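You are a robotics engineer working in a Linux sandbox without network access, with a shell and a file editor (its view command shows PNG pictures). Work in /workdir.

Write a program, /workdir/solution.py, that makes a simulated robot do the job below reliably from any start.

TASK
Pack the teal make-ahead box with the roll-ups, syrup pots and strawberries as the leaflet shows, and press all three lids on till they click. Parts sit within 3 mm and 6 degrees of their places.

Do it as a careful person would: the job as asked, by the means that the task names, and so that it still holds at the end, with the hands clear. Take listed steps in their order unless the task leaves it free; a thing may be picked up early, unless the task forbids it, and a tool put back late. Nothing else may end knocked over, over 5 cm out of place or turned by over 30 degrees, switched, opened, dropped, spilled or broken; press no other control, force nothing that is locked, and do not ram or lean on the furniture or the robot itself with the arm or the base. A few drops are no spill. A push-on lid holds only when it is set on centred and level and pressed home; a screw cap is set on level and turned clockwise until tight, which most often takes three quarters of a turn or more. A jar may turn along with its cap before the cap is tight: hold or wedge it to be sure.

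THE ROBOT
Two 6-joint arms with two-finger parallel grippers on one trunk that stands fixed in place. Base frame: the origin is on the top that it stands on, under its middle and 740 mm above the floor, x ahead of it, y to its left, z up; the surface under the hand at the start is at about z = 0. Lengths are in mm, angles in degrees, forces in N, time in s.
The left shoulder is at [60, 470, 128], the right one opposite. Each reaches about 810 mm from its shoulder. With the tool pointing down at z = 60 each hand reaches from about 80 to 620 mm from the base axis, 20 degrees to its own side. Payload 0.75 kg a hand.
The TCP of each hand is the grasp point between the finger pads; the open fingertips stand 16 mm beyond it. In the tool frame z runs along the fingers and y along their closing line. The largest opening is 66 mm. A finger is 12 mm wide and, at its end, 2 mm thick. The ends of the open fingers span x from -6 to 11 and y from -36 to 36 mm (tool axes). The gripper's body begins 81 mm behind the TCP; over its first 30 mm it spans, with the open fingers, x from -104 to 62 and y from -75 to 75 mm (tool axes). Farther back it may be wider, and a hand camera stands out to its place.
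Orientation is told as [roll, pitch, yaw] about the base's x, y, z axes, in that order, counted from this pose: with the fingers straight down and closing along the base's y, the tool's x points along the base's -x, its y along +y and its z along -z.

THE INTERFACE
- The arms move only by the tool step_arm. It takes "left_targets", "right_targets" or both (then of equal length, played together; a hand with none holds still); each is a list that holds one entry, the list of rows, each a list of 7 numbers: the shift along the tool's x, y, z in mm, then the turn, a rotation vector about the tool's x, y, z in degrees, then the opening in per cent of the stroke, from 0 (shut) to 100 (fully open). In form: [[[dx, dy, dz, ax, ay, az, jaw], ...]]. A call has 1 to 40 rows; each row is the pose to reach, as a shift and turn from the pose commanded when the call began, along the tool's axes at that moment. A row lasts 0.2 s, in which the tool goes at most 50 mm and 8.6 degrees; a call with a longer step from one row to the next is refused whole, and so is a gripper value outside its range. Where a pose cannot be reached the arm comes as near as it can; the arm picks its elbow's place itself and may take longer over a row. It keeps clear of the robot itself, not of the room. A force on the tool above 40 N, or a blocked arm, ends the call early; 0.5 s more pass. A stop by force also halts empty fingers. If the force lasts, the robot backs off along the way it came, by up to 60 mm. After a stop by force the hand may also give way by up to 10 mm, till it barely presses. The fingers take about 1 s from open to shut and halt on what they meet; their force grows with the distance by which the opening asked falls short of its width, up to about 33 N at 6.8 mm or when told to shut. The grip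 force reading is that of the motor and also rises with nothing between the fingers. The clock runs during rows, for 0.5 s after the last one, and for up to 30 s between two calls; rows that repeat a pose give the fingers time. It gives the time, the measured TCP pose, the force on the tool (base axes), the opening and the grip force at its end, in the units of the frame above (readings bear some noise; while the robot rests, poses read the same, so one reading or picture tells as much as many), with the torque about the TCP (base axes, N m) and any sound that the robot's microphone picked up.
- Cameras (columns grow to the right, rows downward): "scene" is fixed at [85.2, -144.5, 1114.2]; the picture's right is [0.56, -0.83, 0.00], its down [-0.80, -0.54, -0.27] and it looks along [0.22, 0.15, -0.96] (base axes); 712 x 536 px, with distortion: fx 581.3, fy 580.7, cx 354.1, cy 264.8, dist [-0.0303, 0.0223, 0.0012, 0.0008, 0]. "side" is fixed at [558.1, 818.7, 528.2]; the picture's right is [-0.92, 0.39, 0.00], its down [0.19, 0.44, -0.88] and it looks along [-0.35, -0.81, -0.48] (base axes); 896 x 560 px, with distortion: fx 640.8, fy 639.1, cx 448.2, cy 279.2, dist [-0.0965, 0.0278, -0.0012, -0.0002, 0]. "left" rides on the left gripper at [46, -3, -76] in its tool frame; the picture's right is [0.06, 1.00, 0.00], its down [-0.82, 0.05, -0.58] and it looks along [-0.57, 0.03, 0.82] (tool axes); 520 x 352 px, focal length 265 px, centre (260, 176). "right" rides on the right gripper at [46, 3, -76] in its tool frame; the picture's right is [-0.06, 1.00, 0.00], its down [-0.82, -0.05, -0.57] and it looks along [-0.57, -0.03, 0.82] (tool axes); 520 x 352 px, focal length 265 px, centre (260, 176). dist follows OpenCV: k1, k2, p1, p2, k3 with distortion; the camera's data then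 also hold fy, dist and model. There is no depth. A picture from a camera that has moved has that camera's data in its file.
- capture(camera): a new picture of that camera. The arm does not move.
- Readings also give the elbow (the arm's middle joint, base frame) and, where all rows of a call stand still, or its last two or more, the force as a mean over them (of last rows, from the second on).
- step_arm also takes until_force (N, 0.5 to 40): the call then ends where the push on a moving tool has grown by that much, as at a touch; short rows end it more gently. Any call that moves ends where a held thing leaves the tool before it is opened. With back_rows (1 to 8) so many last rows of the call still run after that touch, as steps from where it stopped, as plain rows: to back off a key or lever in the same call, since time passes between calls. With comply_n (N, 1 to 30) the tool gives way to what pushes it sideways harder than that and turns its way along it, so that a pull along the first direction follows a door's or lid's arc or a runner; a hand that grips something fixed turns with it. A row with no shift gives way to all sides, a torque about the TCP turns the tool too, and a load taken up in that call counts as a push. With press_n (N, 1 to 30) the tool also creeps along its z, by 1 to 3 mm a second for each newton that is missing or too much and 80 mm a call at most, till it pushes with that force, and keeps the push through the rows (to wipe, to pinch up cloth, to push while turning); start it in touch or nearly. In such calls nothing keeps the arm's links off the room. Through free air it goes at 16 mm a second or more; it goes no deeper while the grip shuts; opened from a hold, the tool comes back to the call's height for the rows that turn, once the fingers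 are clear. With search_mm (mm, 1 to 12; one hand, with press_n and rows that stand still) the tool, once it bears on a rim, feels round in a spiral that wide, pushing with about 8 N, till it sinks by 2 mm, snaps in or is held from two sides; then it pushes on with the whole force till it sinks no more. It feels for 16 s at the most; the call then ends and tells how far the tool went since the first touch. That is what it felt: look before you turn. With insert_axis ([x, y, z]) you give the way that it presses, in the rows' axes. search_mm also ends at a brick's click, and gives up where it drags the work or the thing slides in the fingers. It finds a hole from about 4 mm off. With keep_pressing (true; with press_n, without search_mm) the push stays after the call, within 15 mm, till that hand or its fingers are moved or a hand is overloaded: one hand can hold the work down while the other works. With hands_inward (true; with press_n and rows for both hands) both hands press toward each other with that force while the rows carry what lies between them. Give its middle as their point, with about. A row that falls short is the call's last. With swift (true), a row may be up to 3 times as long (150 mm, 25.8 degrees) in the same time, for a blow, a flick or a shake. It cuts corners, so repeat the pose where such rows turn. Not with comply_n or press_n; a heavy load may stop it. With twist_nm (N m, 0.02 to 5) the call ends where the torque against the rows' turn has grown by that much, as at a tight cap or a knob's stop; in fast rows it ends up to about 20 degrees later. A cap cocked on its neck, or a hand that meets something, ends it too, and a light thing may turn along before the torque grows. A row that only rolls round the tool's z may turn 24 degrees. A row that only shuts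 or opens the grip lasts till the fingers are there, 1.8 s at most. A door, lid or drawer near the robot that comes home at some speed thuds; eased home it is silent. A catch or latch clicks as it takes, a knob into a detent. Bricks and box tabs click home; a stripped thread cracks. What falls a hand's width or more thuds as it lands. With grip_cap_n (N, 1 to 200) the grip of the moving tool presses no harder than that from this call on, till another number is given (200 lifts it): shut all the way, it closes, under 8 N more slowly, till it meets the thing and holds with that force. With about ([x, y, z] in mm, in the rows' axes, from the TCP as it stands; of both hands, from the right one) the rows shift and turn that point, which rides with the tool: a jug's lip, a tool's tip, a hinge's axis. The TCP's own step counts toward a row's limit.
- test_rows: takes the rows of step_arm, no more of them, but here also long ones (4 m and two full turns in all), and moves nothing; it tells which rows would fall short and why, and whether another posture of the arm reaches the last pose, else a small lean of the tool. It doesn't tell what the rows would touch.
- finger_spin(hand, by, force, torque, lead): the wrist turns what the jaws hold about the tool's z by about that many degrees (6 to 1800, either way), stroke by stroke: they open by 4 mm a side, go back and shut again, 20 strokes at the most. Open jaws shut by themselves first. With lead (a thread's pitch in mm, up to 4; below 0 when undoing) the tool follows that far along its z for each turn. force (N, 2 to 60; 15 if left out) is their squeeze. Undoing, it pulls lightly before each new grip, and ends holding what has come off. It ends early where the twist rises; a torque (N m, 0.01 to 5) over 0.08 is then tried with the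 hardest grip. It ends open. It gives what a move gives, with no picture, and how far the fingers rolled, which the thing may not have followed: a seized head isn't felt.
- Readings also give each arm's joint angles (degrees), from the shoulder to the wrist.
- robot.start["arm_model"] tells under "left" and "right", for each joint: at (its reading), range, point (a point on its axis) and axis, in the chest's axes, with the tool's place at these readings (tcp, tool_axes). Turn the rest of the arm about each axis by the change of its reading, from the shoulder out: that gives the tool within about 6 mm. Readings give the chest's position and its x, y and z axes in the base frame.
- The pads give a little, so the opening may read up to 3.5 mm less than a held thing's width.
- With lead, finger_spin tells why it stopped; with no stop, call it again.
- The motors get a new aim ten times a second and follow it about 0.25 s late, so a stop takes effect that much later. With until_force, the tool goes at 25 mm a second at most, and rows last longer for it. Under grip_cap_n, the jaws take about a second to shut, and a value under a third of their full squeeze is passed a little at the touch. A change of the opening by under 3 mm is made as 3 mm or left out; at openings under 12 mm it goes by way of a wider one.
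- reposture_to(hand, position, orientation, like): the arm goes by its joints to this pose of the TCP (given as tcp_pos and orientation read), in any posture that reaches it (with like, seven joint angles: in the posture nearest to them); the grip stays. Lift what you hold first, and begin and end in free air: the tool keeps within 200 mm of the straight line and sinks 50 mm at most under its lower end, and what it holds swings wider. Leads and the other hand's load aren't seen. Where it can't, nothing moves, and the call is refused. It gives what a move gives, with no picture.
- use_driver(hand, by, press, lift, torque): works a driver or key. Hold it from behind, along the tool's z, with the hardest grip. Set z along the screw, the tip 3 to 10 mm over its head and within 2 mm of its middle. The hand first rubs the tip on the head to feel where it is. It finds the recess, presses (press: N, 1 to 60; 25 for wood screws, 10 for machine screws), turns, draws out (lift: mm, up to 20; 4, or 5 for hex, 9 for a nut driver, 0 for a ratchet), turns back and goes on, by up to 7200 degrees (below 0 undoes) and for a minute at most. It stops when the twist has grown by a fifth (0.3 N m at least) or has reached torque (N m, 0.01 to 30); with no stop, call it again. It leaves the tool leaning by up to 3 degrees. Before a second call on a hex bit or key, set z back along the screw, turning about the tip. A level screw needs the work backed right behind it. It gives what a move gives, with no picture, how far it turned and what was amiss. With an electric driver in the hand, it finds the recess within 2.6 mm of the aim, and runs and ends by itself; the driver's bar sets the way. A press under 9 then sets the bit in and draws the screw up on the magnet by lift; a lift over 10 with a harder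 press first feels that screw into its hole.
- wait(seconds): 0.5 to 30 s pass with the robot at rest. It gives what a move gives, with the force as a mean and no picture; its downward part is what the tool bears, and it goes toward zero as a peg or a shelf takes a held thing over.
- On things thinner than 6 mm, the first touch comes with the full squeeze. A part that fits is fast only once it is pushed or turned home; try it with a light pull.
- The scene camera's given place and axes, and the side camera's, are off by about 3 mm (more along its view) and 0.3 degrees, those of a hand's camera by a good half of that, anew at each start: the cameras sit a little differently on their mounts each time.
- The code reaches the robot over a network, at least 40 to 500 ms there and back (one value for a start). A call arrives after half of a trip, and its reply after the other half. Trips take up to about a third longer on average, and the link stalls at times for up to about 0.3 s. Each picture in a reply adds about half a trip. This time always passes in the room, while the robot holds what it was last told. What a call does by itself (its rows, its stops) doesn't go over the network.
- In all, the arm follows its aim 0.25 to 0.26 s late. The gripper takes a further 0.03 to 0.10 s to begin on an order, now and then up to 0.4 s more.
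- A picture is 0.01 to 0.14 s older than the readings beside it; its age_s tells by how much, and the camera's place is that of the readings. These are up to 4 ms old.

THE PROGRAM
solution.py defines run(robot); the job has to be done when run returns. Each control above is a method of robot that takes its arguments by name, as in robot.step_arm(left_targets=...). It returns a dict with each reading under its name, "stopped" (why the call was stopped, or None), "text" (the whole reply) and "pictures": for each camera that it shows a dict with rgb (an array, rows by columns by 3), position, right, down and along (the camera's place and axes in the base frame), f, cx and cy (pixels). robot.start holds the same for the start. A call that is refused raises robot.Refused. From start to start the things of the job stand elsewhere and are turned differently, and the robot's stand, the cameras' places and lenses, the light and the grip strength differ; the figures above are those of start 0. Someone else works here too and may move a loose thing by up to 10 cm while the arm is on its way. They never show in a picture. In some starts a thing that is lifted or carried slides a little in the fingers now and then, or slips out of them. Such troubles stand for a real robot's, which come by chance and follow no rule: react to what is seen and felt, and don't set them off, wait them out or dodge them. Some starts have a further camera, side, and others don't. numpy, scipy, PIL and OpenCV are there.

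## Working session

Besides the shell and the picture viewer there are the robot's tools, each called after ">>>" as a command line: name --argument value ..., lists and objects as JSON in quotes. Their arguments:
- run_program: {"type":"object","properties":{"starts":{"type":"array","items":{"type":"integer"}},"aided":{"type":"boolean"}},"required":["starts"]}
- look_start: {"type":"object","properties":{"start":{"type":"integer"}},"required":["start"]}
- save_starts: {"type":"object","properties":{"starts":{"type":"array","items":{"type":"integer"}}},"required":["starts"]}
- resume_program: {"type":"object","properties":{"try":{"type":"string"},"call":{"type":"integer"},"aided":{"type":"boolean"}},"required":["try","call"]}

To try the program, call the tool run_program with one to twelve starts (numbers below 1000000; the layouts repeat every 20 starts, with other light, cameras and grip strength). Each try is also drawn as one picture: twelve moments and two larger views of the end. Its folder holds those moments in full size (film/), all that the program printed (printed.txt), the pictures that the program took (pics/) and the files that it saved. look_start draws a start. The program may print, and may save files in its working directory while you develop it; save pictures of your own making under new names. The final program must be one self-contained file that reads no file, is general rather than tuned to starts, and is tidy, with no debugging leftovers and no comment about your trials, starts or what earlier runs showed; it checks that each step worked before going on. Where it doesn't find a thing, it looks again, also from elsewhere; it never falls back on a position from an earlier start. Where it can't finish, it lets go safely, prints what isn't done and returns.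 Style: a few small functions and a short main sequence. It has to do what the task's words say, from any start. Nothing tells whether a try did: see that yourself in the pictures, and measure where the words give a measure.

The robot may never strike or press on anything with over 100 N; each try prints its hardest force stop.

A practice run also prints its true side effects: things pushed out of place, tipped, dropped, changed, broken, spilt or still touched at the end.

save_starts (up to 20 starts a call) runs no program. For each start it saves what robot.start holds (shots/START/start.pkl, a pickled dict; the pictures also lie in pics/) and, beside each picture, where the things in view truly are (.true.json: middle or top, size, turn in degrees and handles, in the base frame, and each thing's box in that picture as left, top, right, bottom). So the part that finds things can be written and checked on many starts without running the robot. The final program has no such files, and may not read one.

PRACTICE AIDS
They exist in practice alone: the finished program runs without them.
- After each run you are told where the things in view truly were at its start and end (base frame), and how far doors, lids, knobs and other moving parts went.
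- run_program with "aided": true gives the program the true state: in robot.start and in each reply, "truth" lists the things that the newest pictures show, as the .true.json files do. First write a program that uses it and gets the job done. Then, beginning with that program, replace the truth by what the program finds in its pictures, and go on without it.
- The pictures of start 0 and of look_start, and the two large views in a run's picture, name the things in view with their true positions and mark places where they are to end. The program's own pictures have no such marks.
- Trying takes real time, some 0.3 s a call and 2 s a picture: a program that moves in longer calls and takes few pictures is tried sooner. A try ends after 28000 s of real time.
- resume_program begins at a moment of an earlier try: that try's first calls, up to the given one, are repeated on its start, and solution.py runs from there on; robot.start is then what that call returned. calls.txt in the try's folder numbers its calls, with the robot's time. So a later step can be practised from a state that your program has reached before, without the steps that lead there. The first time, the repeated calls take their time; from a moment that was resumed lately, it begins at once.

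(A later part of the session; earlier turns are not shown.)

```bash
cd /workdir && cat dev/src/g_job.py
```

```text
# ---------------------------------------------------------------- finding

STATIONS = [(x, y, 10) for x, n in ((120, 2), (260, 3), (400, 3)) for y in 150 * np.arange(-n, n + 1)]
VIEWS = [(40, 42, 290), (0, 55, 350), (-36, 55, 350), (-40, 42, 290)]     # swerve, slant and distance


def visit(room, arm, target, *view):
    """Points a hand's camera at a target as well as it can, the other hand being out of the way."""
    other, tool = room.other(arm), arm.overview(target, *view)
    if apart(other.pose, tool) < 280:
        other.park()
    arm.jaw = STROKE
    if arm.strain(tool) < 1.3:
        with suppress(Setback):
            arm.travel(tool)


def spot(room, thing, target, swerve=0):
    """Looks for a thing round a point, with the free hand that gets there best."""
    arm = min(room.free_arms(), key=lambda arm: arm.strain(arm.overview(target)))
    visit(room, arm, target, swerve)
    return room.look(arm.side, thing)[thing]


def whereabouts(room, thing):
    """Points at which to seek a lost thing: its last place, those that the scene camera hints at, the whole table."""
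    last = (*thing.place()[:2, 3], 10)
    if thing.place()[2, 3] > -50:
        yield last
    for arm in room.arms.values():
        arm.park()
    hints = [sighting.place for sighting in room.sightings(room.capture("scene"), thing)[:3]]
    thing.hunches = thing.hunches[:1] + hints
    yield from (hint[:3, 3] for hint in hints)
    yield from sorted(STATIONS, key=lambda station: norm(np.subtract(station, last)))


def find(room, thing):
    """Seeks a thing if it is lost; a find counts once a second look, centred on it, bears it out."""
    for arm in room.arms.values():
        load = room.load(arm)
        if load and not thing.known and not room.look(room.other(arm).side, thing)[thing] and load.kind is LID:
            put_back(room, arm)
    targets = whereabouts(room, thing)
    while not thing.known:
        target = next(targets, None)
        if target is None:
            raise Stuck(f"the {thing.kind.name} is nowhere to be seen")
        if spot(room, thing, target):
            thing.hunches = [thing.place()]
            thing.lose()
            spot(room, thing, thing.place()[:3, 3], 40)


def calibrate(room, arm):
    """Looks at the box from several sides, till each of them agrees with the others."""
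    agreed = 0
    for view in VIEWS * 3:
        find(room, room.box)
        visit(room, arm, carried(room.box.place(), (0, 0, 30)), *view)
        agreed = agreed + 1 if room.calibrate_arm(arm) else 1
        if agreed == len(VIEWS):
            return


def survey(room):
    """Finds the things from above, calibrates the arms, and has each find borne out from near by."""
    for arm in room.arms.values():
        arm.park()
        room.calibrate_mount(arm.side)
    room.look("scene", *room.things)
    for arm in room.arms.values():
        calibrate(room, arm)
        visit(room, arm, room.box.place()[:3, 3] + np.multiply(SHOULDERS[arm.side], (0, 0.65, 0)))
        room.look(arm.side)
        arm.park()
    for thing in room.things:
        if thing.kind is not TRAY:
            if thing.rough and not spot(room, thing, thing.place()[:3, 3]):
                thing.lose()
            find(room, thing)


# ---------------------------------------------------------------- planning

CLEAR = 80                # at this height the fingertips pass over everything
CARRY = 100               # how high the underside of a carried thing is


@dataclass(eq=False)
class Seat:
    """Where a part belongs, on the part in the seat base or else on the table."""

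    kind: Kind
    base: object
    pose: np.ndarray
    meet: float           # from this far above it, the part may touch something
    drop: float = -1      # this far above it, the part is let go
    shy: float = 0        # how much higher than elsewhere the fingers take it here
    play: float = 3       # how far it may lie off sideways
    stress: tuple = (1, 1)  # how much a miss along x and along y counts
    snaps: bool = False
    thing: Thing = None
    lead: tuple = (0, 0)  # how far it is aimed off, against the misses so far
    tries: int = 0
    done: bool = False

    def leeway(self):
        """Half of the way from a loose base to its own place."""
        loose = self.base and self.base.drop > 0
        return (self.base.place() - self.base.thing.place())[:2, 3] / 2 if loose else np.zeros(2)

    def place(self):
        """Its pose in the room; where its base lies off its own place, it meets that halfway."""
        if not self.base:
            return self.pose
        return level(*self.leeway()) @ upright(self.base.thing.place(), 0) @ self.pose

    def bases(self):
        return [*self.base.bases(), self.base.thing] if self.base else []

    def jostle(self):
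        """Allows for what it stands on having been nudged."""
        for base in self.bases():
            base.loosen(base.kind.doubt(0.8, 0, 0))

    def tool(self, turn, height=0):
        """The pose of the tool that holds the part here."""
        return self.place() @ level(*self.lead, height, turn) @ inv(self.thing.pose)

    def offset(self):
        """How far the part is off: sideways, upward at its highest end, and in angle."""
        kind, T = self.kind, inv(self.place()) @ self.thing.place()
        cosine = max(min(level(yaw=turn)[:3, k] @ T[:3, k] for k in kind.axes) for turn in kind.turns)
        ends = kind.shape.bounds[-1, :2] * (1, 2 in kind.axes)
        angle = np.degrees(np.arccos(min(cosine, 1)))
        aside = abs(T[:2, 3]) + abs(self.leeway() @ self.place()[:2, :2])
        return np.array([norm(aside * self.stress), T[2, 3] + abs(T[2, :2]) @ ends, angle])

    def aim_off(self):
        """Makes up for a small miss the next time."""
        miss = (inv(self.place()) @ self.thing.place())[:2, 3] * np.minimum(self.stress, 1) ** 2
        if norm(miss) < 4:
            self.lead = np.clip(self.lead - 0.6 * miss, -2, 2)

    def filled(self, margin=0):
        return (self.offset() < np.add((self.play, 3.5, 4.5), np.multiply((0.2, 0, 0.3), self.tries)) + margin).all()

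    def nearly_filled(self):
        return self.drop > 0 and (self.offset() < (15, 4, 35)).all()

    def upset(self):
        """Whether the empty box has been moved well away, or a part that lies loose in its seat has been nudged."""
        if not self.base:
            return self.done and not self.thing.bears() and not self.filled(15)
        return self.done and self.drop > 0 and not (self.thing.known and self.filled(0.5))


def free_spot(room):
    """The place for the box, clear of other things, where both hands reach it best."""
    slab = Shape([BOX.shape.bounds], 8)
    spots = [level(x, y, 0, -90) for x, y in product(range(175, 330, 5), range(-65, 130, 5))]
    spots.sort(key=lambda spot: apart(spot, level(195, 5)))
    return next((spot for spot in spots if room.clearance(slab, spot, room.box) > 12), upright(room.box.place(), 0))


def elbow_room(room, thing, tool, jaw):
    """How near the hand comes to the neighbours of a thing."""
    return room.clearance(hand_shape(round(jaw)), tool, thing)


def jaw_for(room, thing, tool):
    """The widest opening round a thing that its neighbours allow."""
    jaws = np.minimum(thing.kind.width + np.array([16, 12, 9, 6, 4]), STROKE)
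    gaps = np.array([elbow_room(room, thing, tool, jaw) for jaw in jaws])
    return jaws[np.argmax(gaps >= min(2, gaps.max() - 0.3))]


def awkwardness(room, arm, thing, tool):
    strain = max(arm.strain(tool), arm.strain(raised(tool, CARRY)))
    if strain > 1.3:
        return 10 * strain
    gaps = np.array([elbow_room(room, thing, tool, thing.kind.width + more) for more in (-2, 7)])
    return strain ** 4 + (np.maximum(5 - gaps, 0) ** 2).sum() / 60


def swerve_cost(arm, A, B):
    """A small cost for how far the wrist rolls between two tool poses."""
    return abs(joint_angles(arm.side, A)[5] - joint_angles(arm.side, B)[5]) / 1500


def options(room, thing, goal, leans):
    """The cost of each arm and grip for taking a part from where it is to a goal."""
    for arm, grip in product(room.free_arms(), thing.kind.grips(leans)):
        grips = [level(yaw=turn) @ grip for turn in thing.kind.turns]
        ends = [(awkwardness(room, arm, thing, goal @ grip), goal @ grip) for grip in grips]
        ends = sorted(ends, key=lambda end: end[0])[:4]
        for grip in grips:
            tool = upright(thing.place()) @ grip
            cost = awkwardness(room, arm, thing, tool) + min(c + swerve_cost(arm, tool, end) for c, end in ends)
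            cost += apart(tool, arm.pose) / 2000 + swerve_cost(arm, arm.pose, tool) / 2
            cost += 0.3 * sum(norm(twist(inv(tool) @ failed)) < 20 for failed in thing.tried)
            yield cost + 0.2 * norm(grip[:2, 2]), arm, grip


def plan(room, seat):
    """The best arm and grip, and whether they take the part to its seat or only out of a corner of the box."""
    thing = seat.thing
    plans = [(*option, True) for option in options(room, thing, seat.place(), seat.kind.leans)]
    if thing.parent and thing.origin is not None and seat.offset()[0] > 4:
        plans += [(cost + 2, *way, False) for cost, *way in options(room, thing, thing.origin, seat.kind.slants)]
    return min(plans, key=lambda option: option[0])[1:]


# ---------------------------------------------------------------- handling

def backed(tool, height):
    """The tool drawn back along its axis till its tips are at least this high."""
    return tool @ pose((0, 0, max(0, height - carried(tool, PAD)[2]) / tool[2, 2]))


def above(thing, grip, height):
    """The pose of the open hand that looks at a thing on its way to a grip."""
    return backed(upright(thing.place()) @ grip, height) @ pose((thing.kind.peek, 0, 0))


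def watch(room, arm, seat, busy=None):
    """Posts a hand where it sees a seat from the side; parks it if it holds something or would be in the way."""
    post = arm.viewpoint((*seat.place()[:2, 3], 50), -110 * np.sign(SHOULDERS[arm.side][1]), 55, 350)
    if room.load(arm) or busy is not None and apart(post, busy) < 150:
        arm.park()
    elif norm(arm.miss(post)) > 25:
        arm.jaw = STROKE
        arm.travel(post)


def inspect(room, arm, seat, verdict=None):
    """Measures a part at its seat with the hand over it and with the other one.

    Tells whether the part is seen, plainly missing (False) or neither, counting in an earlier verdict.
    """
    part, bases = seat.thing, seat.bases()
    near = room.look(arm.side, *bases, part)
    far = room.look(room.other(arm).side, *bases, *[part] * (part.held() or not near.get(part)))
    verdict = either(verdict, near.get(part), far.get(part))
    if part.held():
        verdict = either(verdict, room.measure(room.shots[arm.side], part))
        if verdict is False or part.pose[2, 2] > -0.82:
            give_up_hold(room, arm)
    hidden = part.kind is LID and room.box.covers(part.place())
    insist(room.box, hidden or either(near.get(room.box), far.get(room.box)) is not False)
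    return verdict


def either(*verdicts):
    return max((verdict for verdict in verdicts if verdict is not None), default=None)


def insist(thing, there):
    if not there:
        thing.lose()
        raise Setback(f"the {thing.kind.name} is not where it was")


def approach(room, arm, seat, grip):
    """Brings the open hand over a part and measures it, from high and from low."""
    thing = seat.thing
    thing.tried.append(upright(thing.place()) @ grip)
    hover = backed(thing.tried[-1], thing.span_z()[1] + 85)
    watch(room, room.other(arm), seat, hover)
    arm.jaw = STROKE
    arm.travel(min(hover @ pose((35, 0, 0)), hover, key=lambda tool: max(arm.strain(tool), 0.9)))
    verdict = room.look(arm.side, *thing.ancestors(), thing)[thing]
    insist(thing, verdict or thing.parent)
    arm.move(above(thing, grip, max(CLEAR, thing.span_z()[1] + 18)))
    if thing.parent:
        insist(thing, inspect(room, arm, seat, verdict) is not False)
    else:
        insist(thing, room.look(arm.side, thing)[thing])


def grasp(room, arm, thing, grip):
    """Closes the hand on the thing below it."""
    kind, tool = thing.kind, upright(thing.place()) @ grip
    arm.set_jaw(jaw_for(room, thing, tool))
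    arm.move(above(thing, grip, thing.span_z()[1] + 5), pace=8, until_force=15)
    insist(thing, room.look(arm.side, thing)[thing] is not False)
    tool = upright(thing.place()) @ grip
    arm.move(tool, pace=5, touch=True, until_force=15)
    if norm(arm.miss(tool)) > 4.5:
        raise Setback(f"the fingers do not get round the {kind.name}")
    arm.set_jaw(0, grip_cap_n=kind.squeeze)
    if not kind.fills(arm.opening):
        raise Setback(f"the fingers have missed the {kind.name}")
    if thing.origin is None or not thing.parent:
        thing.origin = upright(thing.place())
    thing.hold(arm, grip)


def pick_up(room, arm, thing, grip):
    grasp(room, arm, thing, grip)
    arm.move(raised(arm.pose, 25), pace=6, touch=True)
    room.look(arm.side, thing)


def wiggle(arm, goal, radius):
    """Circles the tips round a goal, by the wrist alone."""
    angles = np.arange(1, 13) * np.pi / 5
    sizes = np.degrees(radius / 240) * np.r_[0.5, np.ones(9), 0.5, 0]
    turns = sizes[:, None] * np.c_[np.sin(angles), np.cos(angles), 2 * np.sin(1.5 * angles)]
    arm.move(*[goal @ pose((0, 0, -WRIST)) @ pose(turn=turn) @ pose((0, 0, WRIST)) for turn in turns], touch=True)


def carry(room, arm, seat):
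    """Brings the part in a hand just over its seat; gives the turn in which it will go in."""
    thing = seat.thing
    turn = min(seat.kind.turns, key=lambda turn: awkwardness(room, arm, thing, seat.tool(turn))
               + swerve_cost(arm, arm.pose, seat.tool(turn)))
    top = CARRY - seat.pose[2, 3] - seat.kind.bottom
    arm.move(raised(arm.pose, max(0, CARRY - thing.span_z()[0])), pace=10, touch=True)
    aside = [220 * np.sign(SHOULDERS[arm.side][1])] * (seat.kind is LID)    # the lid will hide the box
    for y in [*aside, 0]:
        arm.move(level(y=y) @ seat.tool(turn, top), pace=15)
        watch(room, room.other(arm), seat)
        inspect(room, arm, seat)
    thing.hunches = [seat.place() @ level(yaw=turn)]
    for height in (seat.meet + 14, seat.meet + 4):
        arm.move(seat.tool(turn, min(height, top)), pace=6)
    inspect(room, arm, seat)
    if not thing.kind.fills(arm.opening):
        raise Setback(f"the {thing.kind.name} has left the fingers")
    return turn


def lower(room, arm, seat, turn, height):
    """Takes the part in a hand down to a height over its seat, wiggling it if it catches."""
    for radius in (0, 1, 1.8, 2.6, 3.4):
        goal = seat.tool(turn, height)
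        if apart(goal, arm.within_reach(goal)) > 5:
            give_up_hold(room, arm)
        if radius:
            wiggle(arm, goal, radius)
        else:
            arm.move(goal, pace=3, touch=True)
        arm.steer(goal)
        if height > seat.meet:
            return
        if radius or height > seat.meet - 6.5 or height == seat.drop > 0:
            seat.jostle()
            inspect(room, arm, seat)
        if not seat.base or seat.offset()[1] < max(height, 1.5) + 1.5 + 1.5 * seat.tries:
            return
    raise Setback(f"the {seat.kind.name} does not go in")


def insert(room, arm, seat):
    """Takes the part in a hand to its seat and lowers it in, in steps too short to push hard."""
    seat.tries = min(seat.tries + 1, 4)
    turn = carry(room, arm, seat)
    for height in [seat.meet + 2, *np.arange(seat.meet - 5.5, seat.drop + 1, -7), seat.drop]:
        lower(room, arm, seat, turn, height)
        if seat.drop < 0 and height < seat.meet and seat.offset()[0] > seat.play + 0.5 + 0.5 * seat.tries:
            raise Setback(f"the {seat.kind.name} goes in beside its slot")
    if seat.drop > 0:
        arm.settle(seat.tool(turn, seat.drop))
    leave(room, arm, seat)


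def let_go(room, arm, thing, z, base=None):
    """Opens the fingers round a thing, which settles at about the height z, and draws them back."""
    arm.set_jaw(jaw_for(room, thing, arm.pose))
    doubt = BOX.doubt(3, 0.3, 0.15) if thing is room.box else thing.kind.doubt(1.2, 0.8, 0.8)
    thing.rest(upright(thing.place(), z), doubt, base)
    arm.move(backed(arm.pose, max(CLEAR, thing.span_z()[1] + 18)), pace=8, touch=True)


def leave(room, arm, seat):
    let_go(room, arm, seat.thing, seat.pose[2, 3], seat.base and seat.base.thing)
    seat.jostle()


def shift(room, arm, seat, grip):
    """Moves a part that lies loose in its seat to its place."""
    if seat.tries > 1:
        seat.aim_off()
    seat.tries = min(seat.tries + 1, 4)
    grasp(room, arm, seat.thing, raised(grip, seat.shy))
    turn = min(seat.kind.turns, key=lambda turn: abs(wrap(heading(seat.tool(turn)) - heading(arm.pose))))
    arm.move(raised(arm.pose, 3.5), seat.tool(turn, 3.5), pace=2, touch=True)
    seat.jostle()
    inspect(room, arm, seat)
    arm.settle(seat.tool(turn, 2.5))
    leave(room, arm, seat)


def put_back(room, arm):
    """Sets what a hand holds down where it lay outside the box."""
    thing = room.load(arm)
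    height = arm.pose[2, 3] + CARRY - thing.span_z()[0]
    arm.travel(thing.origin @ inv(thing.pose), height, pace=10, touch=True)
    let_go(room, arm, thing, thing.origin[2, 3])


def give_up_hold(room, arm):
    """Puts back a part that has tipped in the fingers, so that it can be taken afresh."""
    name = room.load(arm).kind.name
    put_back(room, arm)
    raise Setback(f"the {name} has tipped in the fingers")


def press(room, arm, seat):
    """Presses on the middle of a lid with the shut fingers, harder and harder till it clicks."""
    lid = seat.thing
    tools = [level(*carried(lid.place(), (0, 0, lid.kind.top)), yaw) @ DOWN @ pose(-np.array(PAD)) for yaw in ROUND]
    tool = min(tools, key=lambda tool: max(arm.strain(tool), 0.7) + swerve_cost(arm, arm.pose, tool)
               - elbow_room(room, lid, tool, 8) / 50)
    arm.jaw = 8
    arm.move(backed(tool, lid.span_z()[1] + 40))
    arm.move(raised(tool, 4), pace=6)
    arm.move(raised(tool, -3), pace=3, touch=True)
    for force in (20, 26, 30):
        if not arm.clicked:
            arm.send([arm.aim] * 25, press_n=force)
    arm.draw_back(80)
    seat.jostle()
    return arm.clicked


def recover(room):
    """After a setback: notes what has left the fingers, and draws low hands back."""
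    for arm in [*room.arms.values()] * 2:
        thing = room.load(arm)
        with suppress(Setback):
            if thing:
                arm.set_jaw(0)
                if not thing.kind.fills(arm.opening):
                    thing.lose()
            if carried(arm.pose, PAD)[2] < CLEAR + 15:
                if arm.jaw == 0 and not room.load(arm):
                    arm.set_jaw(arm.opening + 9)
                arm.draw_back(70)


def attempt(room, seat):
    """Takes the next step toward filling a seat."""
    thing = seat.thing
    find(room, thing)
    if thing.held():
        return insert(room, thing.parent, seat)
    arm, grip, direct = plan(room, seat)
    approach(room, arm, seat, grip)
    if seat.filled():
        seat.done = not seat.snaps or room.clicked() or press(room, arm, seat)
        if seat.done:
            return
        arm, grip, direct = plan(room, seat)
        approach(room, arm, seat, grip)
    if direct and seat.nearly_filled():
        return shift(room, arm, seat, grip)
    pick_up(room, arm, thing, grip)
    return insert(room, arm, seat) if direct else put_back(room, arm)


def fill(room, seat, taken):
    """Gets a part that isn't taken into a seat, trying again after setbacks."""
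    spare = [thing for thing in room.things if thing.kind is seat.kind and thing not in taken]
    seat.thing = seat.thing or min(spare, key=lambda thing: (not thing.known, apart(thing.place(), seat.place())))
    seat.done = False
    for arm in room.arms.values():
        arm.clicked = False
    for _ in range(10):
        try:
            find(room, room.box)
            if seat.base and seat.base.upset():
                fill(room, seat.base, taken)
            attempt(room, seat)
        except Setback as trouble:
            print("Setback:", trouble)
            recover(room)
        if seat.done:
            seat.thing.tried, seat.lead = [], (0, 0)
            return
    raise Stuck(f"the {seat.kind.name} could not be put in place")


# ---------------------------------------------------------------- the job

def leaflet():
    """The seats in the leaflet's order."""
    box = Seat(BOX, None, level(), 10, play=15)
    rack = Seat(RACK, box, level(-54.4, 0.3, 4.3), 51.7, drop=2.5, shy=2.5, play=1, stress=(0.7, 1.1))
    pots = [Seat(POT, box, level(83, y, 4.4), 6.6) for y in (47, -47)]
    return [box, Seat(LONG, box, level(8, 0, 4, 90), 38.5, play=2),
            Seat(SHORT, box, level(61.1, 0, 4), 38.5, play=2), rack,
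            *[Seat(ROLL, rack, level(0, y, 20.5), 9, drop=3, shy=3, play=1.8, stress=(1, 0.3))
              for y in (64.15, -64.15, 26.1, -26.1)],
            *pots, *[Seat(CAP, pot, level(z=30.8), 6.2, snaps=True) for pot in pots],
            *[Seat(BERRY, box, level(36.1, y, 4, 90), 9, drop=3.6, shy=6, play=2) for y in (47, -47)],
            Seat(LID, box, level(z=49), 7, play=6, snaps=True)]


def review(room, seats):
    """Measures the parts that lie loose in the box once more, with each hand from above."""
    loose, verdicts = [seat.thing for seat in seats if seat.drop > 0], []
    for arm in room.arms.values():
        visit(room, arm, carried(room.box.place(), (0, 0, 30)), 0, 20, 240)
        verdicts.append(room.look(arm.side, room.box, *loose))
    for thing in loose:
        if either(*[seen[thing] for seen in verdicts]) is False:
            thing.lose()


def finish(room):
    """Sets down whatever is still held, and parks the hands."""
    for arm in room.arms.values():
        try:
            if room.load(arm):
                put_back(room, arm)
            arm.park()
        except Setback as trouble:
            print("Setback:", trouble)


def run(robot):
    room, seats = Room(robot), leaflet()
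    try:
        survey(room)
        seats[0].pose = free_spot(room)
        for seat in seats:
            if seat.kind is LID:
                review(room, seats)
            for due in [*filter(Seat.upset, seats), seat]:
                fill(room, due, [other.thing for other in seats])
    except (Setback, Stuck) as trouble:
        print("Stopped:", trouble)
    finish(room)
    undone = [seat.kind.name for seat in seats if not seat.done]
    print("Not done: " + ", ".join(undone) if undone else "The box is packed and its three lids have clicked.")
```

```bash
cd /workdir && cat dev/src/b_vision.py dev/src/d_belief.py
```

```text
# ---------------------------------------------------------------- pictures

GRAZE = 0.3
WOOD = np.array([190, 152, 110])
WOOD_RANGE = ((18, 46), (0.25, 0.58), (60, 252))


def in_range(image, bounds):
    """From 0 to 1: whether colours lie within soft bounds of hue, saturation and value."""
    hsv = cv2.cvtColor(image.astype(np.float32), cv2.COLOR_RGB2HSV)
    hsv[..., 0] = (hsv[..., 0] + 60) % 360 - 60
    low, high = np.array(bounds, float).T
    return np.clip(np.minimum(hsv - low, high - hsv) / (4, 0.12, 50) + 0.5, 0, 1).prod(-1)


class View:
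    """A picture without distortion."""

    def __init__(self, picture):
        rgb = picture["rgb"]
        self.focal = picture["f"]
        self.centre = np.array([picture["cx"], picture["cy"]]) - 0.5
        if picture.get("dist") is not None:
            u, v = self.centre
            given = np.array([[self.focal, 0, u], [0, picture["fy"], v], [0, 0, 1]])
            ideal = np.array([[self.focal, 0, u], [0, self.focal, v], [0, 0, 1]])
            rgb = cv2.undistort(rgb, given, np.array(picture["dist"], float), None, ideal)
        self.image = cv2.GaussianBlur(rgb.astype(np.float32), (0, 0), 0.6)
        self.size = np.array(rgb.shape[1::-1])
        turn = Rotation.from_matrix(np.c_[picture["right"], picture["down"], picture["along"]])
        self.told_pose = pose(picture["position"], turn.as_rotvec(degrees=True))

    def pixels(self, points):
        return points[..., :2] / points[..., 2:] * self.focal + self.centre

    def rays(self, pixels):
        return np.c_[(pixels - self.centre) / self.focal, np.ones(len(pixels))]

    def holds(self, pixels):
        return ((pixels > 3) & (pixels < self.size - 4)).all(-1)

    def colours(self, pixels):
        return cv2.remap(self.image, pixels.astype(np.float32), None, cv2.INTER_LINEAR,
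                         borderMode=cv2.BORDER_REPLICATE)

    def likeness(self, bounds):
        """How well each pixel lies in a colour range, with the table top as a white card."""
        wood = in_range(self.image, WOOD_RANGE) > 0.5
        gain = WOOD / np.median(self.image[wood], axis=0) if wood.mean() > 0.03 else 1
        return in_range(self.image * gain, bounds)


class Outline:
    """The edges of a shape that a view shows, given the shape's pose T in the camera."""

    def __init__(self, view, shape, T, covers=()):
        points, turn = carried(T, shape.points), T[:3, :3]
        rays = points @ turn / norm(points, axis=1, keepdims=True)
        a, b = -(shape.face_a * rays).sum(1), -(shape.face_b * rays).sum(1)
        drawn = np.where(shape.sharp, (a > 0) | (b > 0), a * b < 0)
        # A broad face at a grazing angle mirrors what lies beyond it, so its far edge does not show.
        mirror = (np.maximum(a, b) < GRAZE) & np.where(a > b, shape.broad_a, shape.broad_b)
        i = np.flatnonzero(drawn & ~mirror & (points[:, 2] > 20))
        i = i[view.holds(view.pixels(points[i]))]
        for cover, place, grow in [*covers, (shape, T, -0.1)]:
            i = i[cover.depth(place, points[i] / points[i, 2:], grow) > points[i, 2] - 0.3]
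        points, self.index = points[i], i
        self.pixels, self.play = view.pixels(points), 0.3 * view.focal / points[:, 2]
        step = view.pixels(points + 0.1 * shape.along[i] @ turn.T) - self.pixels + 1e-9
        self.tangent = step / norm(step, axis=1, keepdims=True)
        self.normal = self.tangent @ [[0, 1], [-1, 0]]
        inside = [np.isfinite(shape.depth(T, view.rays(self.pixels + s * self.normal))) for s in (0.6, -0.6)]
        self.normal[inside[0]] *= -1
        self.outer = inside[0] != inside[1]
        self.weight = np.minimum(10 * norm(step, axis=1) * shape.length[i], 6) * np.where(self.outer, 1, 0.3)
        pull = np.c_[self.normal, -(self.normal * points[:, :2]).sum(1) / points[:, 2]]
        pull = pull * view.focal / points[:, 2:] @ turn
        self.slopes = np.c_[pull, np.radians(np.cross(shape.points[i], pull))]

    def evidence(self, view, tints, reach):
        """Where edges cross each sample's normal, and how much each looks like the shape's."""
        steps = np.arange(-2 * reach - 6, 2 * reach + 7) / 2
        line = self.pixels[:, None] + steps[:, None] * self.normal[:, None]
        strips = [view.colours(line + s * self.tangent[:, None]) for s in (-1, 0, 1)]
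        colour = sum(strips) / 3
        scale = ndimage.uniform_filter1d(colour.mean(2), 9, axis=1) + 40
        change = norm(np.roll(colour, -1, 1) - np.roll(colour, 1, 1), axis=2) / scale
        sideways = norm(strips[2] - strips[0], axis=2) / scale / 2
        before, after = np.roll(change, 1, 1), np.roll(change, -1, 1)
        peak = (change > before) & (change >= after) & (abs(steps) <= reach)
        offset = steps + peak * 0.25 * (before - after) / np.minimum(before - 2 * change + after, -1e-6)
        hues = np.array([tint(colour) for tint in tints])
        drop = np.clip((np.roll(hues, 4, 2) - np.roll(hues, -4, 2)).max(0), -0.2, 0.8)
        likeness = np.where(self.outer[:, None], 0.2 + drop, 0.6)
        return offset, peak * likeness * change ** 2 / (change ** 2 + 4 * sideways ** 2 + 0.04 ** 2)


def best_guess(outline, strength, doubt, reach):
    """The step of pose, among those that the doubt allows, that lays most samples on edges."""
    random = np.random.default_rng(0)
    rows, middle = np.arange(len(strength))[:, None], strength.shape[1] // 2
    mean, spread, firmness = np.zeros(6), doubt, inv(doubt)
    for blur in np.geomspace(max(reach / 5, 1.5), 0.8, 6):
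        field = np.minimum(ndimage.gaussian_filter1d(strength, 2 * blur, axis=1) * 5 * blur, 1)
        guesses = random.multivariate_normal(mean, spread, 600, check_valid="ignore")
        columns = np.clip(np.rint(2 * outline.slopes @ guesses.T).astype(int) + middle, 0, 2 * middle)
        score = 0.1 * outline.weight @ field[rows, columns] - 0.5 * (guesses @ firmness * guesses).sum(1)
        best = guesses[np.argsort(score)[-30:]]
        mean, spread = best[-8:].mean(0), 1.5 * np.cov(best.T)
    return mean


Fit = namedtuple("Fit", "pose information pull share score length surprise")


def match(view, shape, tints, T, doubt, covers=()):
    """Lays a shape on its edges, starting from T with the covariance doubt.

    Gives the pose, the information and the pull that the edges have on it, and how much
    they confirm of the silhouette (share) and of the whole length of edges in view (score);
    None if little is in view.
    """
    expected, firmness = T, inv(doubt)
    for stage in range(4):
        outline = Outline(view, shape, T, covers)
        if outline.weight.sum() < 25:
            return None
        J = outline.slopes
        if stage == 0:
            reach = int(np.clip(3 * np.sqrt(np.percentile((J @ doubt * J).sum(1), 80)), 3, 60))
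            T = nudged(T, best_guess(outline, outline.evidence(view, tints, reach)[1], doubt, reach))
            continue
        offset, strength = outline.evidence(view, tints, 7)
        step, so_far = np.zeros(6), twist(inv(expected) @ T)
        for blur in np.geomspace(2.5 / stage, 0.6, 6):
            miss, width = offset - (J @ step)[:, None], np.hypot(blur, outline.play)
            vote = strength * np.exp(-0.5 * (miss / width[:, None]) ** 2)
            total = vote.sum(1)
            weight = outline.weight * total / (total + 0.15) / (15 * width ** 2)
            information = J.T @ (J * weight[:, None])
            pull = J.T @ (weight * (vote * miss).sum(1) / (total + 1e-9))
            step += np.linalg.solve(information + firmness, pull - firmness @ (so_far + step))
        T = nudged(T, step)
    confirmed = np.minimum(total / np.where(outline.outer, 0.6, 0.45), 1)
    share, score = (np.average(confirmed, weights=outline.weight * k + 1e-6) for k in (outline.outer, 1))
    shift = twist(inv(expected) @ T)
    return Fit(T, information, firmness @ shift, share, score, outline.weight.sum(), shift @ firmness @ shift)


CELL = 2.5
TABLE = np.stack(np.meshgrid(np.arange(-40, 600, CELL), np.arange(-620, 660, CELL), indexing="ij"), -1)
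OPEN_TABLE = (TABLE[..., 0] < 540) & (norm(TABLE, axis=2) > 130)


def footprint(solids, yaw):
    """A pattern that is positive under the solids and negative round them."""
    corners = [carried(level(yaw=yaw), solid)[:, 1::-1] / CELL for solid in solids]
    half = int(abs(np.vstack(corners)).max()) + 7

    def filled(groups):
        mask = np.zeros((2 * half + 1, 2 * half + 1), np.uint8)
        for points in groups:
            cv2.fillConvexPoly(mask, cv2.convexHull(np.rint((points + half) * 8).astype(np.int32)), 1, shift=3)
        return mask

    inside, distance = filled(corners), ndimage.distance_transform_edt(1 - filled([np.vstack(corners)]))
    round_it = (distance > 1) & (distance < 5)
    return (inside / inside.sum() - round_it / round_it.sum()).astype(np.float32)


def roundness(plan, radius):
    """Up to 1: how much of a circle round each cell the edges of a picture follow."""
    slopes = cv2.Sobel(plan, -1, 1, 0) + 1j * cv2.Sobel(plan, -1, 0, 1)
    edges = (slopes ** 2).sum(-1)
    edges /= abs(edges) + (0.5 * plan.mean(-1) + 20) ** 2
    steps = np.arange(-12, 13) * CELL
    ways = steps + 1j * steps[:, None]
    ring = np.exp(-((abs(ways) - radius) / CELL) ** 2 - 2j * np.angle(ways))
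    return fftconvolve(edges, ring / abs(ring).sum(), "same").real


def likely_places(view, camera, kind):
    """Where a kind of thing stands out in its colour or by its round rim: (x, y, yaw), the likeliest first."""
    solids = kind.solids[:kind.coloured]
    corners = np.vstack(solids)
    likeness = np.max([view.likeness(colour) for colour in kind.colours], axis=0)
    layers, plans = np.dstack([kind.tints[0](view.image), likeness]).astype(np.float32), []
    for z in [kind.top] if kind.rim else np.linspace(corners[:, 2].min(), corners[:, 2].max(), 5)[2:]:
        seen = carried(inv(camera), np.dstack([TABLE, np.full(TABLE.shape[:2], z + 3 - kind.bottom)]))
        pixels = view.pixels(np.maximum(seen, (-np.inf, -np.inf, 1))).astype(np.float32)
        plans.append(cv2.remap(layers, pixels, None, cv2.INTER_LINEAR, borderMode=cv2.BORDER_REPLICATE))
    plan = np.mean(plans, axis=0)
    yaws = [0] if len(kind.turns) > 2 else np.arange(0, 180, np.degrees(5 / abs(corners[:, :2]).max()))
    patterns = [footprint(solids, yaw) for yaw in yaws]
    coloured = plan[..., 1] * (view.holds(pixels) & OPEN_TABLE)
    scores = np.array([cv2.filter2D(coloured, -1, pattern.clip(0)) for pattern in patterns])
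    if kind.rim:
        scores = (roundness(view.colours(pixels), kind.rim) - 0.4) * np.clip(2.5 * scores, 0, 1)
    else:
        scores *= [cv2.filter2D(plan.sum(-1), -1, pattern) for pattern in patterns]
    best, room = scores.max(0), max(13, int(np.ptp(corners[:, :2], axis=0).min() / CELL))
    peaks = np.argwhere((best == ndimage.maximum_filter(best, room)) & (best > 0.04))
    peaks = sorted(map(tuple, peaks), key=lambda cell: -best[cell])
    return [(*TABLE[i, j], yaws[scores[:, i, j].argmax()]) for i, j in peaks]


# ---------------------------------------------------------------- what is where

class Belief:
    """A Kalman filter over the poses of cameras and things and the errors of the arms."""

    def __init__(self):
        self.links, self.doubt = [], np.zeros((0, 0))

    def add(self, link, doubt):
        self.links.append(link)
        self.doubt = block_diag(self.doubt, doubt)
        return slice(len(self.doubt) - len(doubt), len(self.doubt))

    def between(self, camera, thing):
        """The thing's pose in the camera, its slopes in the filter's state, and its covariance."""
        place = thing.place()
        J = thing.slopes(place) - camera.slopes(place)
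        T = inv(camera.place()) @ place
        shake = adjoint(inv(T)) @ variances(0.2, 0.2, 0.3, 0.05, 0.05, 0.05) @ adjoint(inv(T)).T
        misfit = variances(*[norm(T[:3, 3]) / 1200] * 3, 0.1, 0.1, 0.1)
        misfit[:3, :3] += np.outer(inv(T)[:3, 3], inv(T)[:3, 3]) * thing.vague ** 2
        return T, J, J @ self.doubt @ J.T + shake + misfit

    def update(self, camera, thing, fit):
        so_far = np.zeros(len(self.doubt))
        for _ in range(3):
            T, J, spread = self.between(camera, thing)
            gain = self.doubt @ J.T @ inv(np.eye(6) + fit.information @ spread)
            total = gain @ (fit.information @ (twist(inv(T) @ fit.pose) + J @ so_far) + fit.pull)
            for link in self.links:
                link.correct((total - so_far)[link.span])
            so_far = total
        self.doubt -= gain @ fit.information @ J @ self.doubt
        self.doubt = (self.doubt + self.doubt.T) / 2


class Link:
    """A frame with an uncertain pose, fixed in the room or riding on a parent link."""

    def __init__(self, belief, T, doubt, parent=None, vague=0):
        self.belief, self.pose, self.parent, self.vague = belief, T, parent, vague
        self.span = belief.add(self, doubt)

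    def place(self):
        return self.parent.place() @ self.pose if self.parent else self.pose

    def ancestors(self):
        return [self.parent, *self.parent.ancestors()] if self.parent else []

    def own_slopes(self):
        return np.eye(6)

    def slopes(self, frame):
        """How a frame that rides on this link moves with the filter's state."""
        J = self.parent.slopes(frame) if self.parent else np.zeros((6, len(self.belief.doubt)))
        J[:, self.span] = adjoint(inv(frame) @ self.place()) @ self.own_slopes()
        return J

    def correct(self, step):
        self.pose = nudged(self.pose, step)

    def loosen(self, doubt):
        self.belief.doubt[self.span, self.span] += doubt

    def restart(self, T, doubt, parent=None):
        self.pose, self.parent = T, parent
        self.belief.doubt[self.span] = self.belief.doubt[:, self.span] = 0
        self.loosen(doubt)
```

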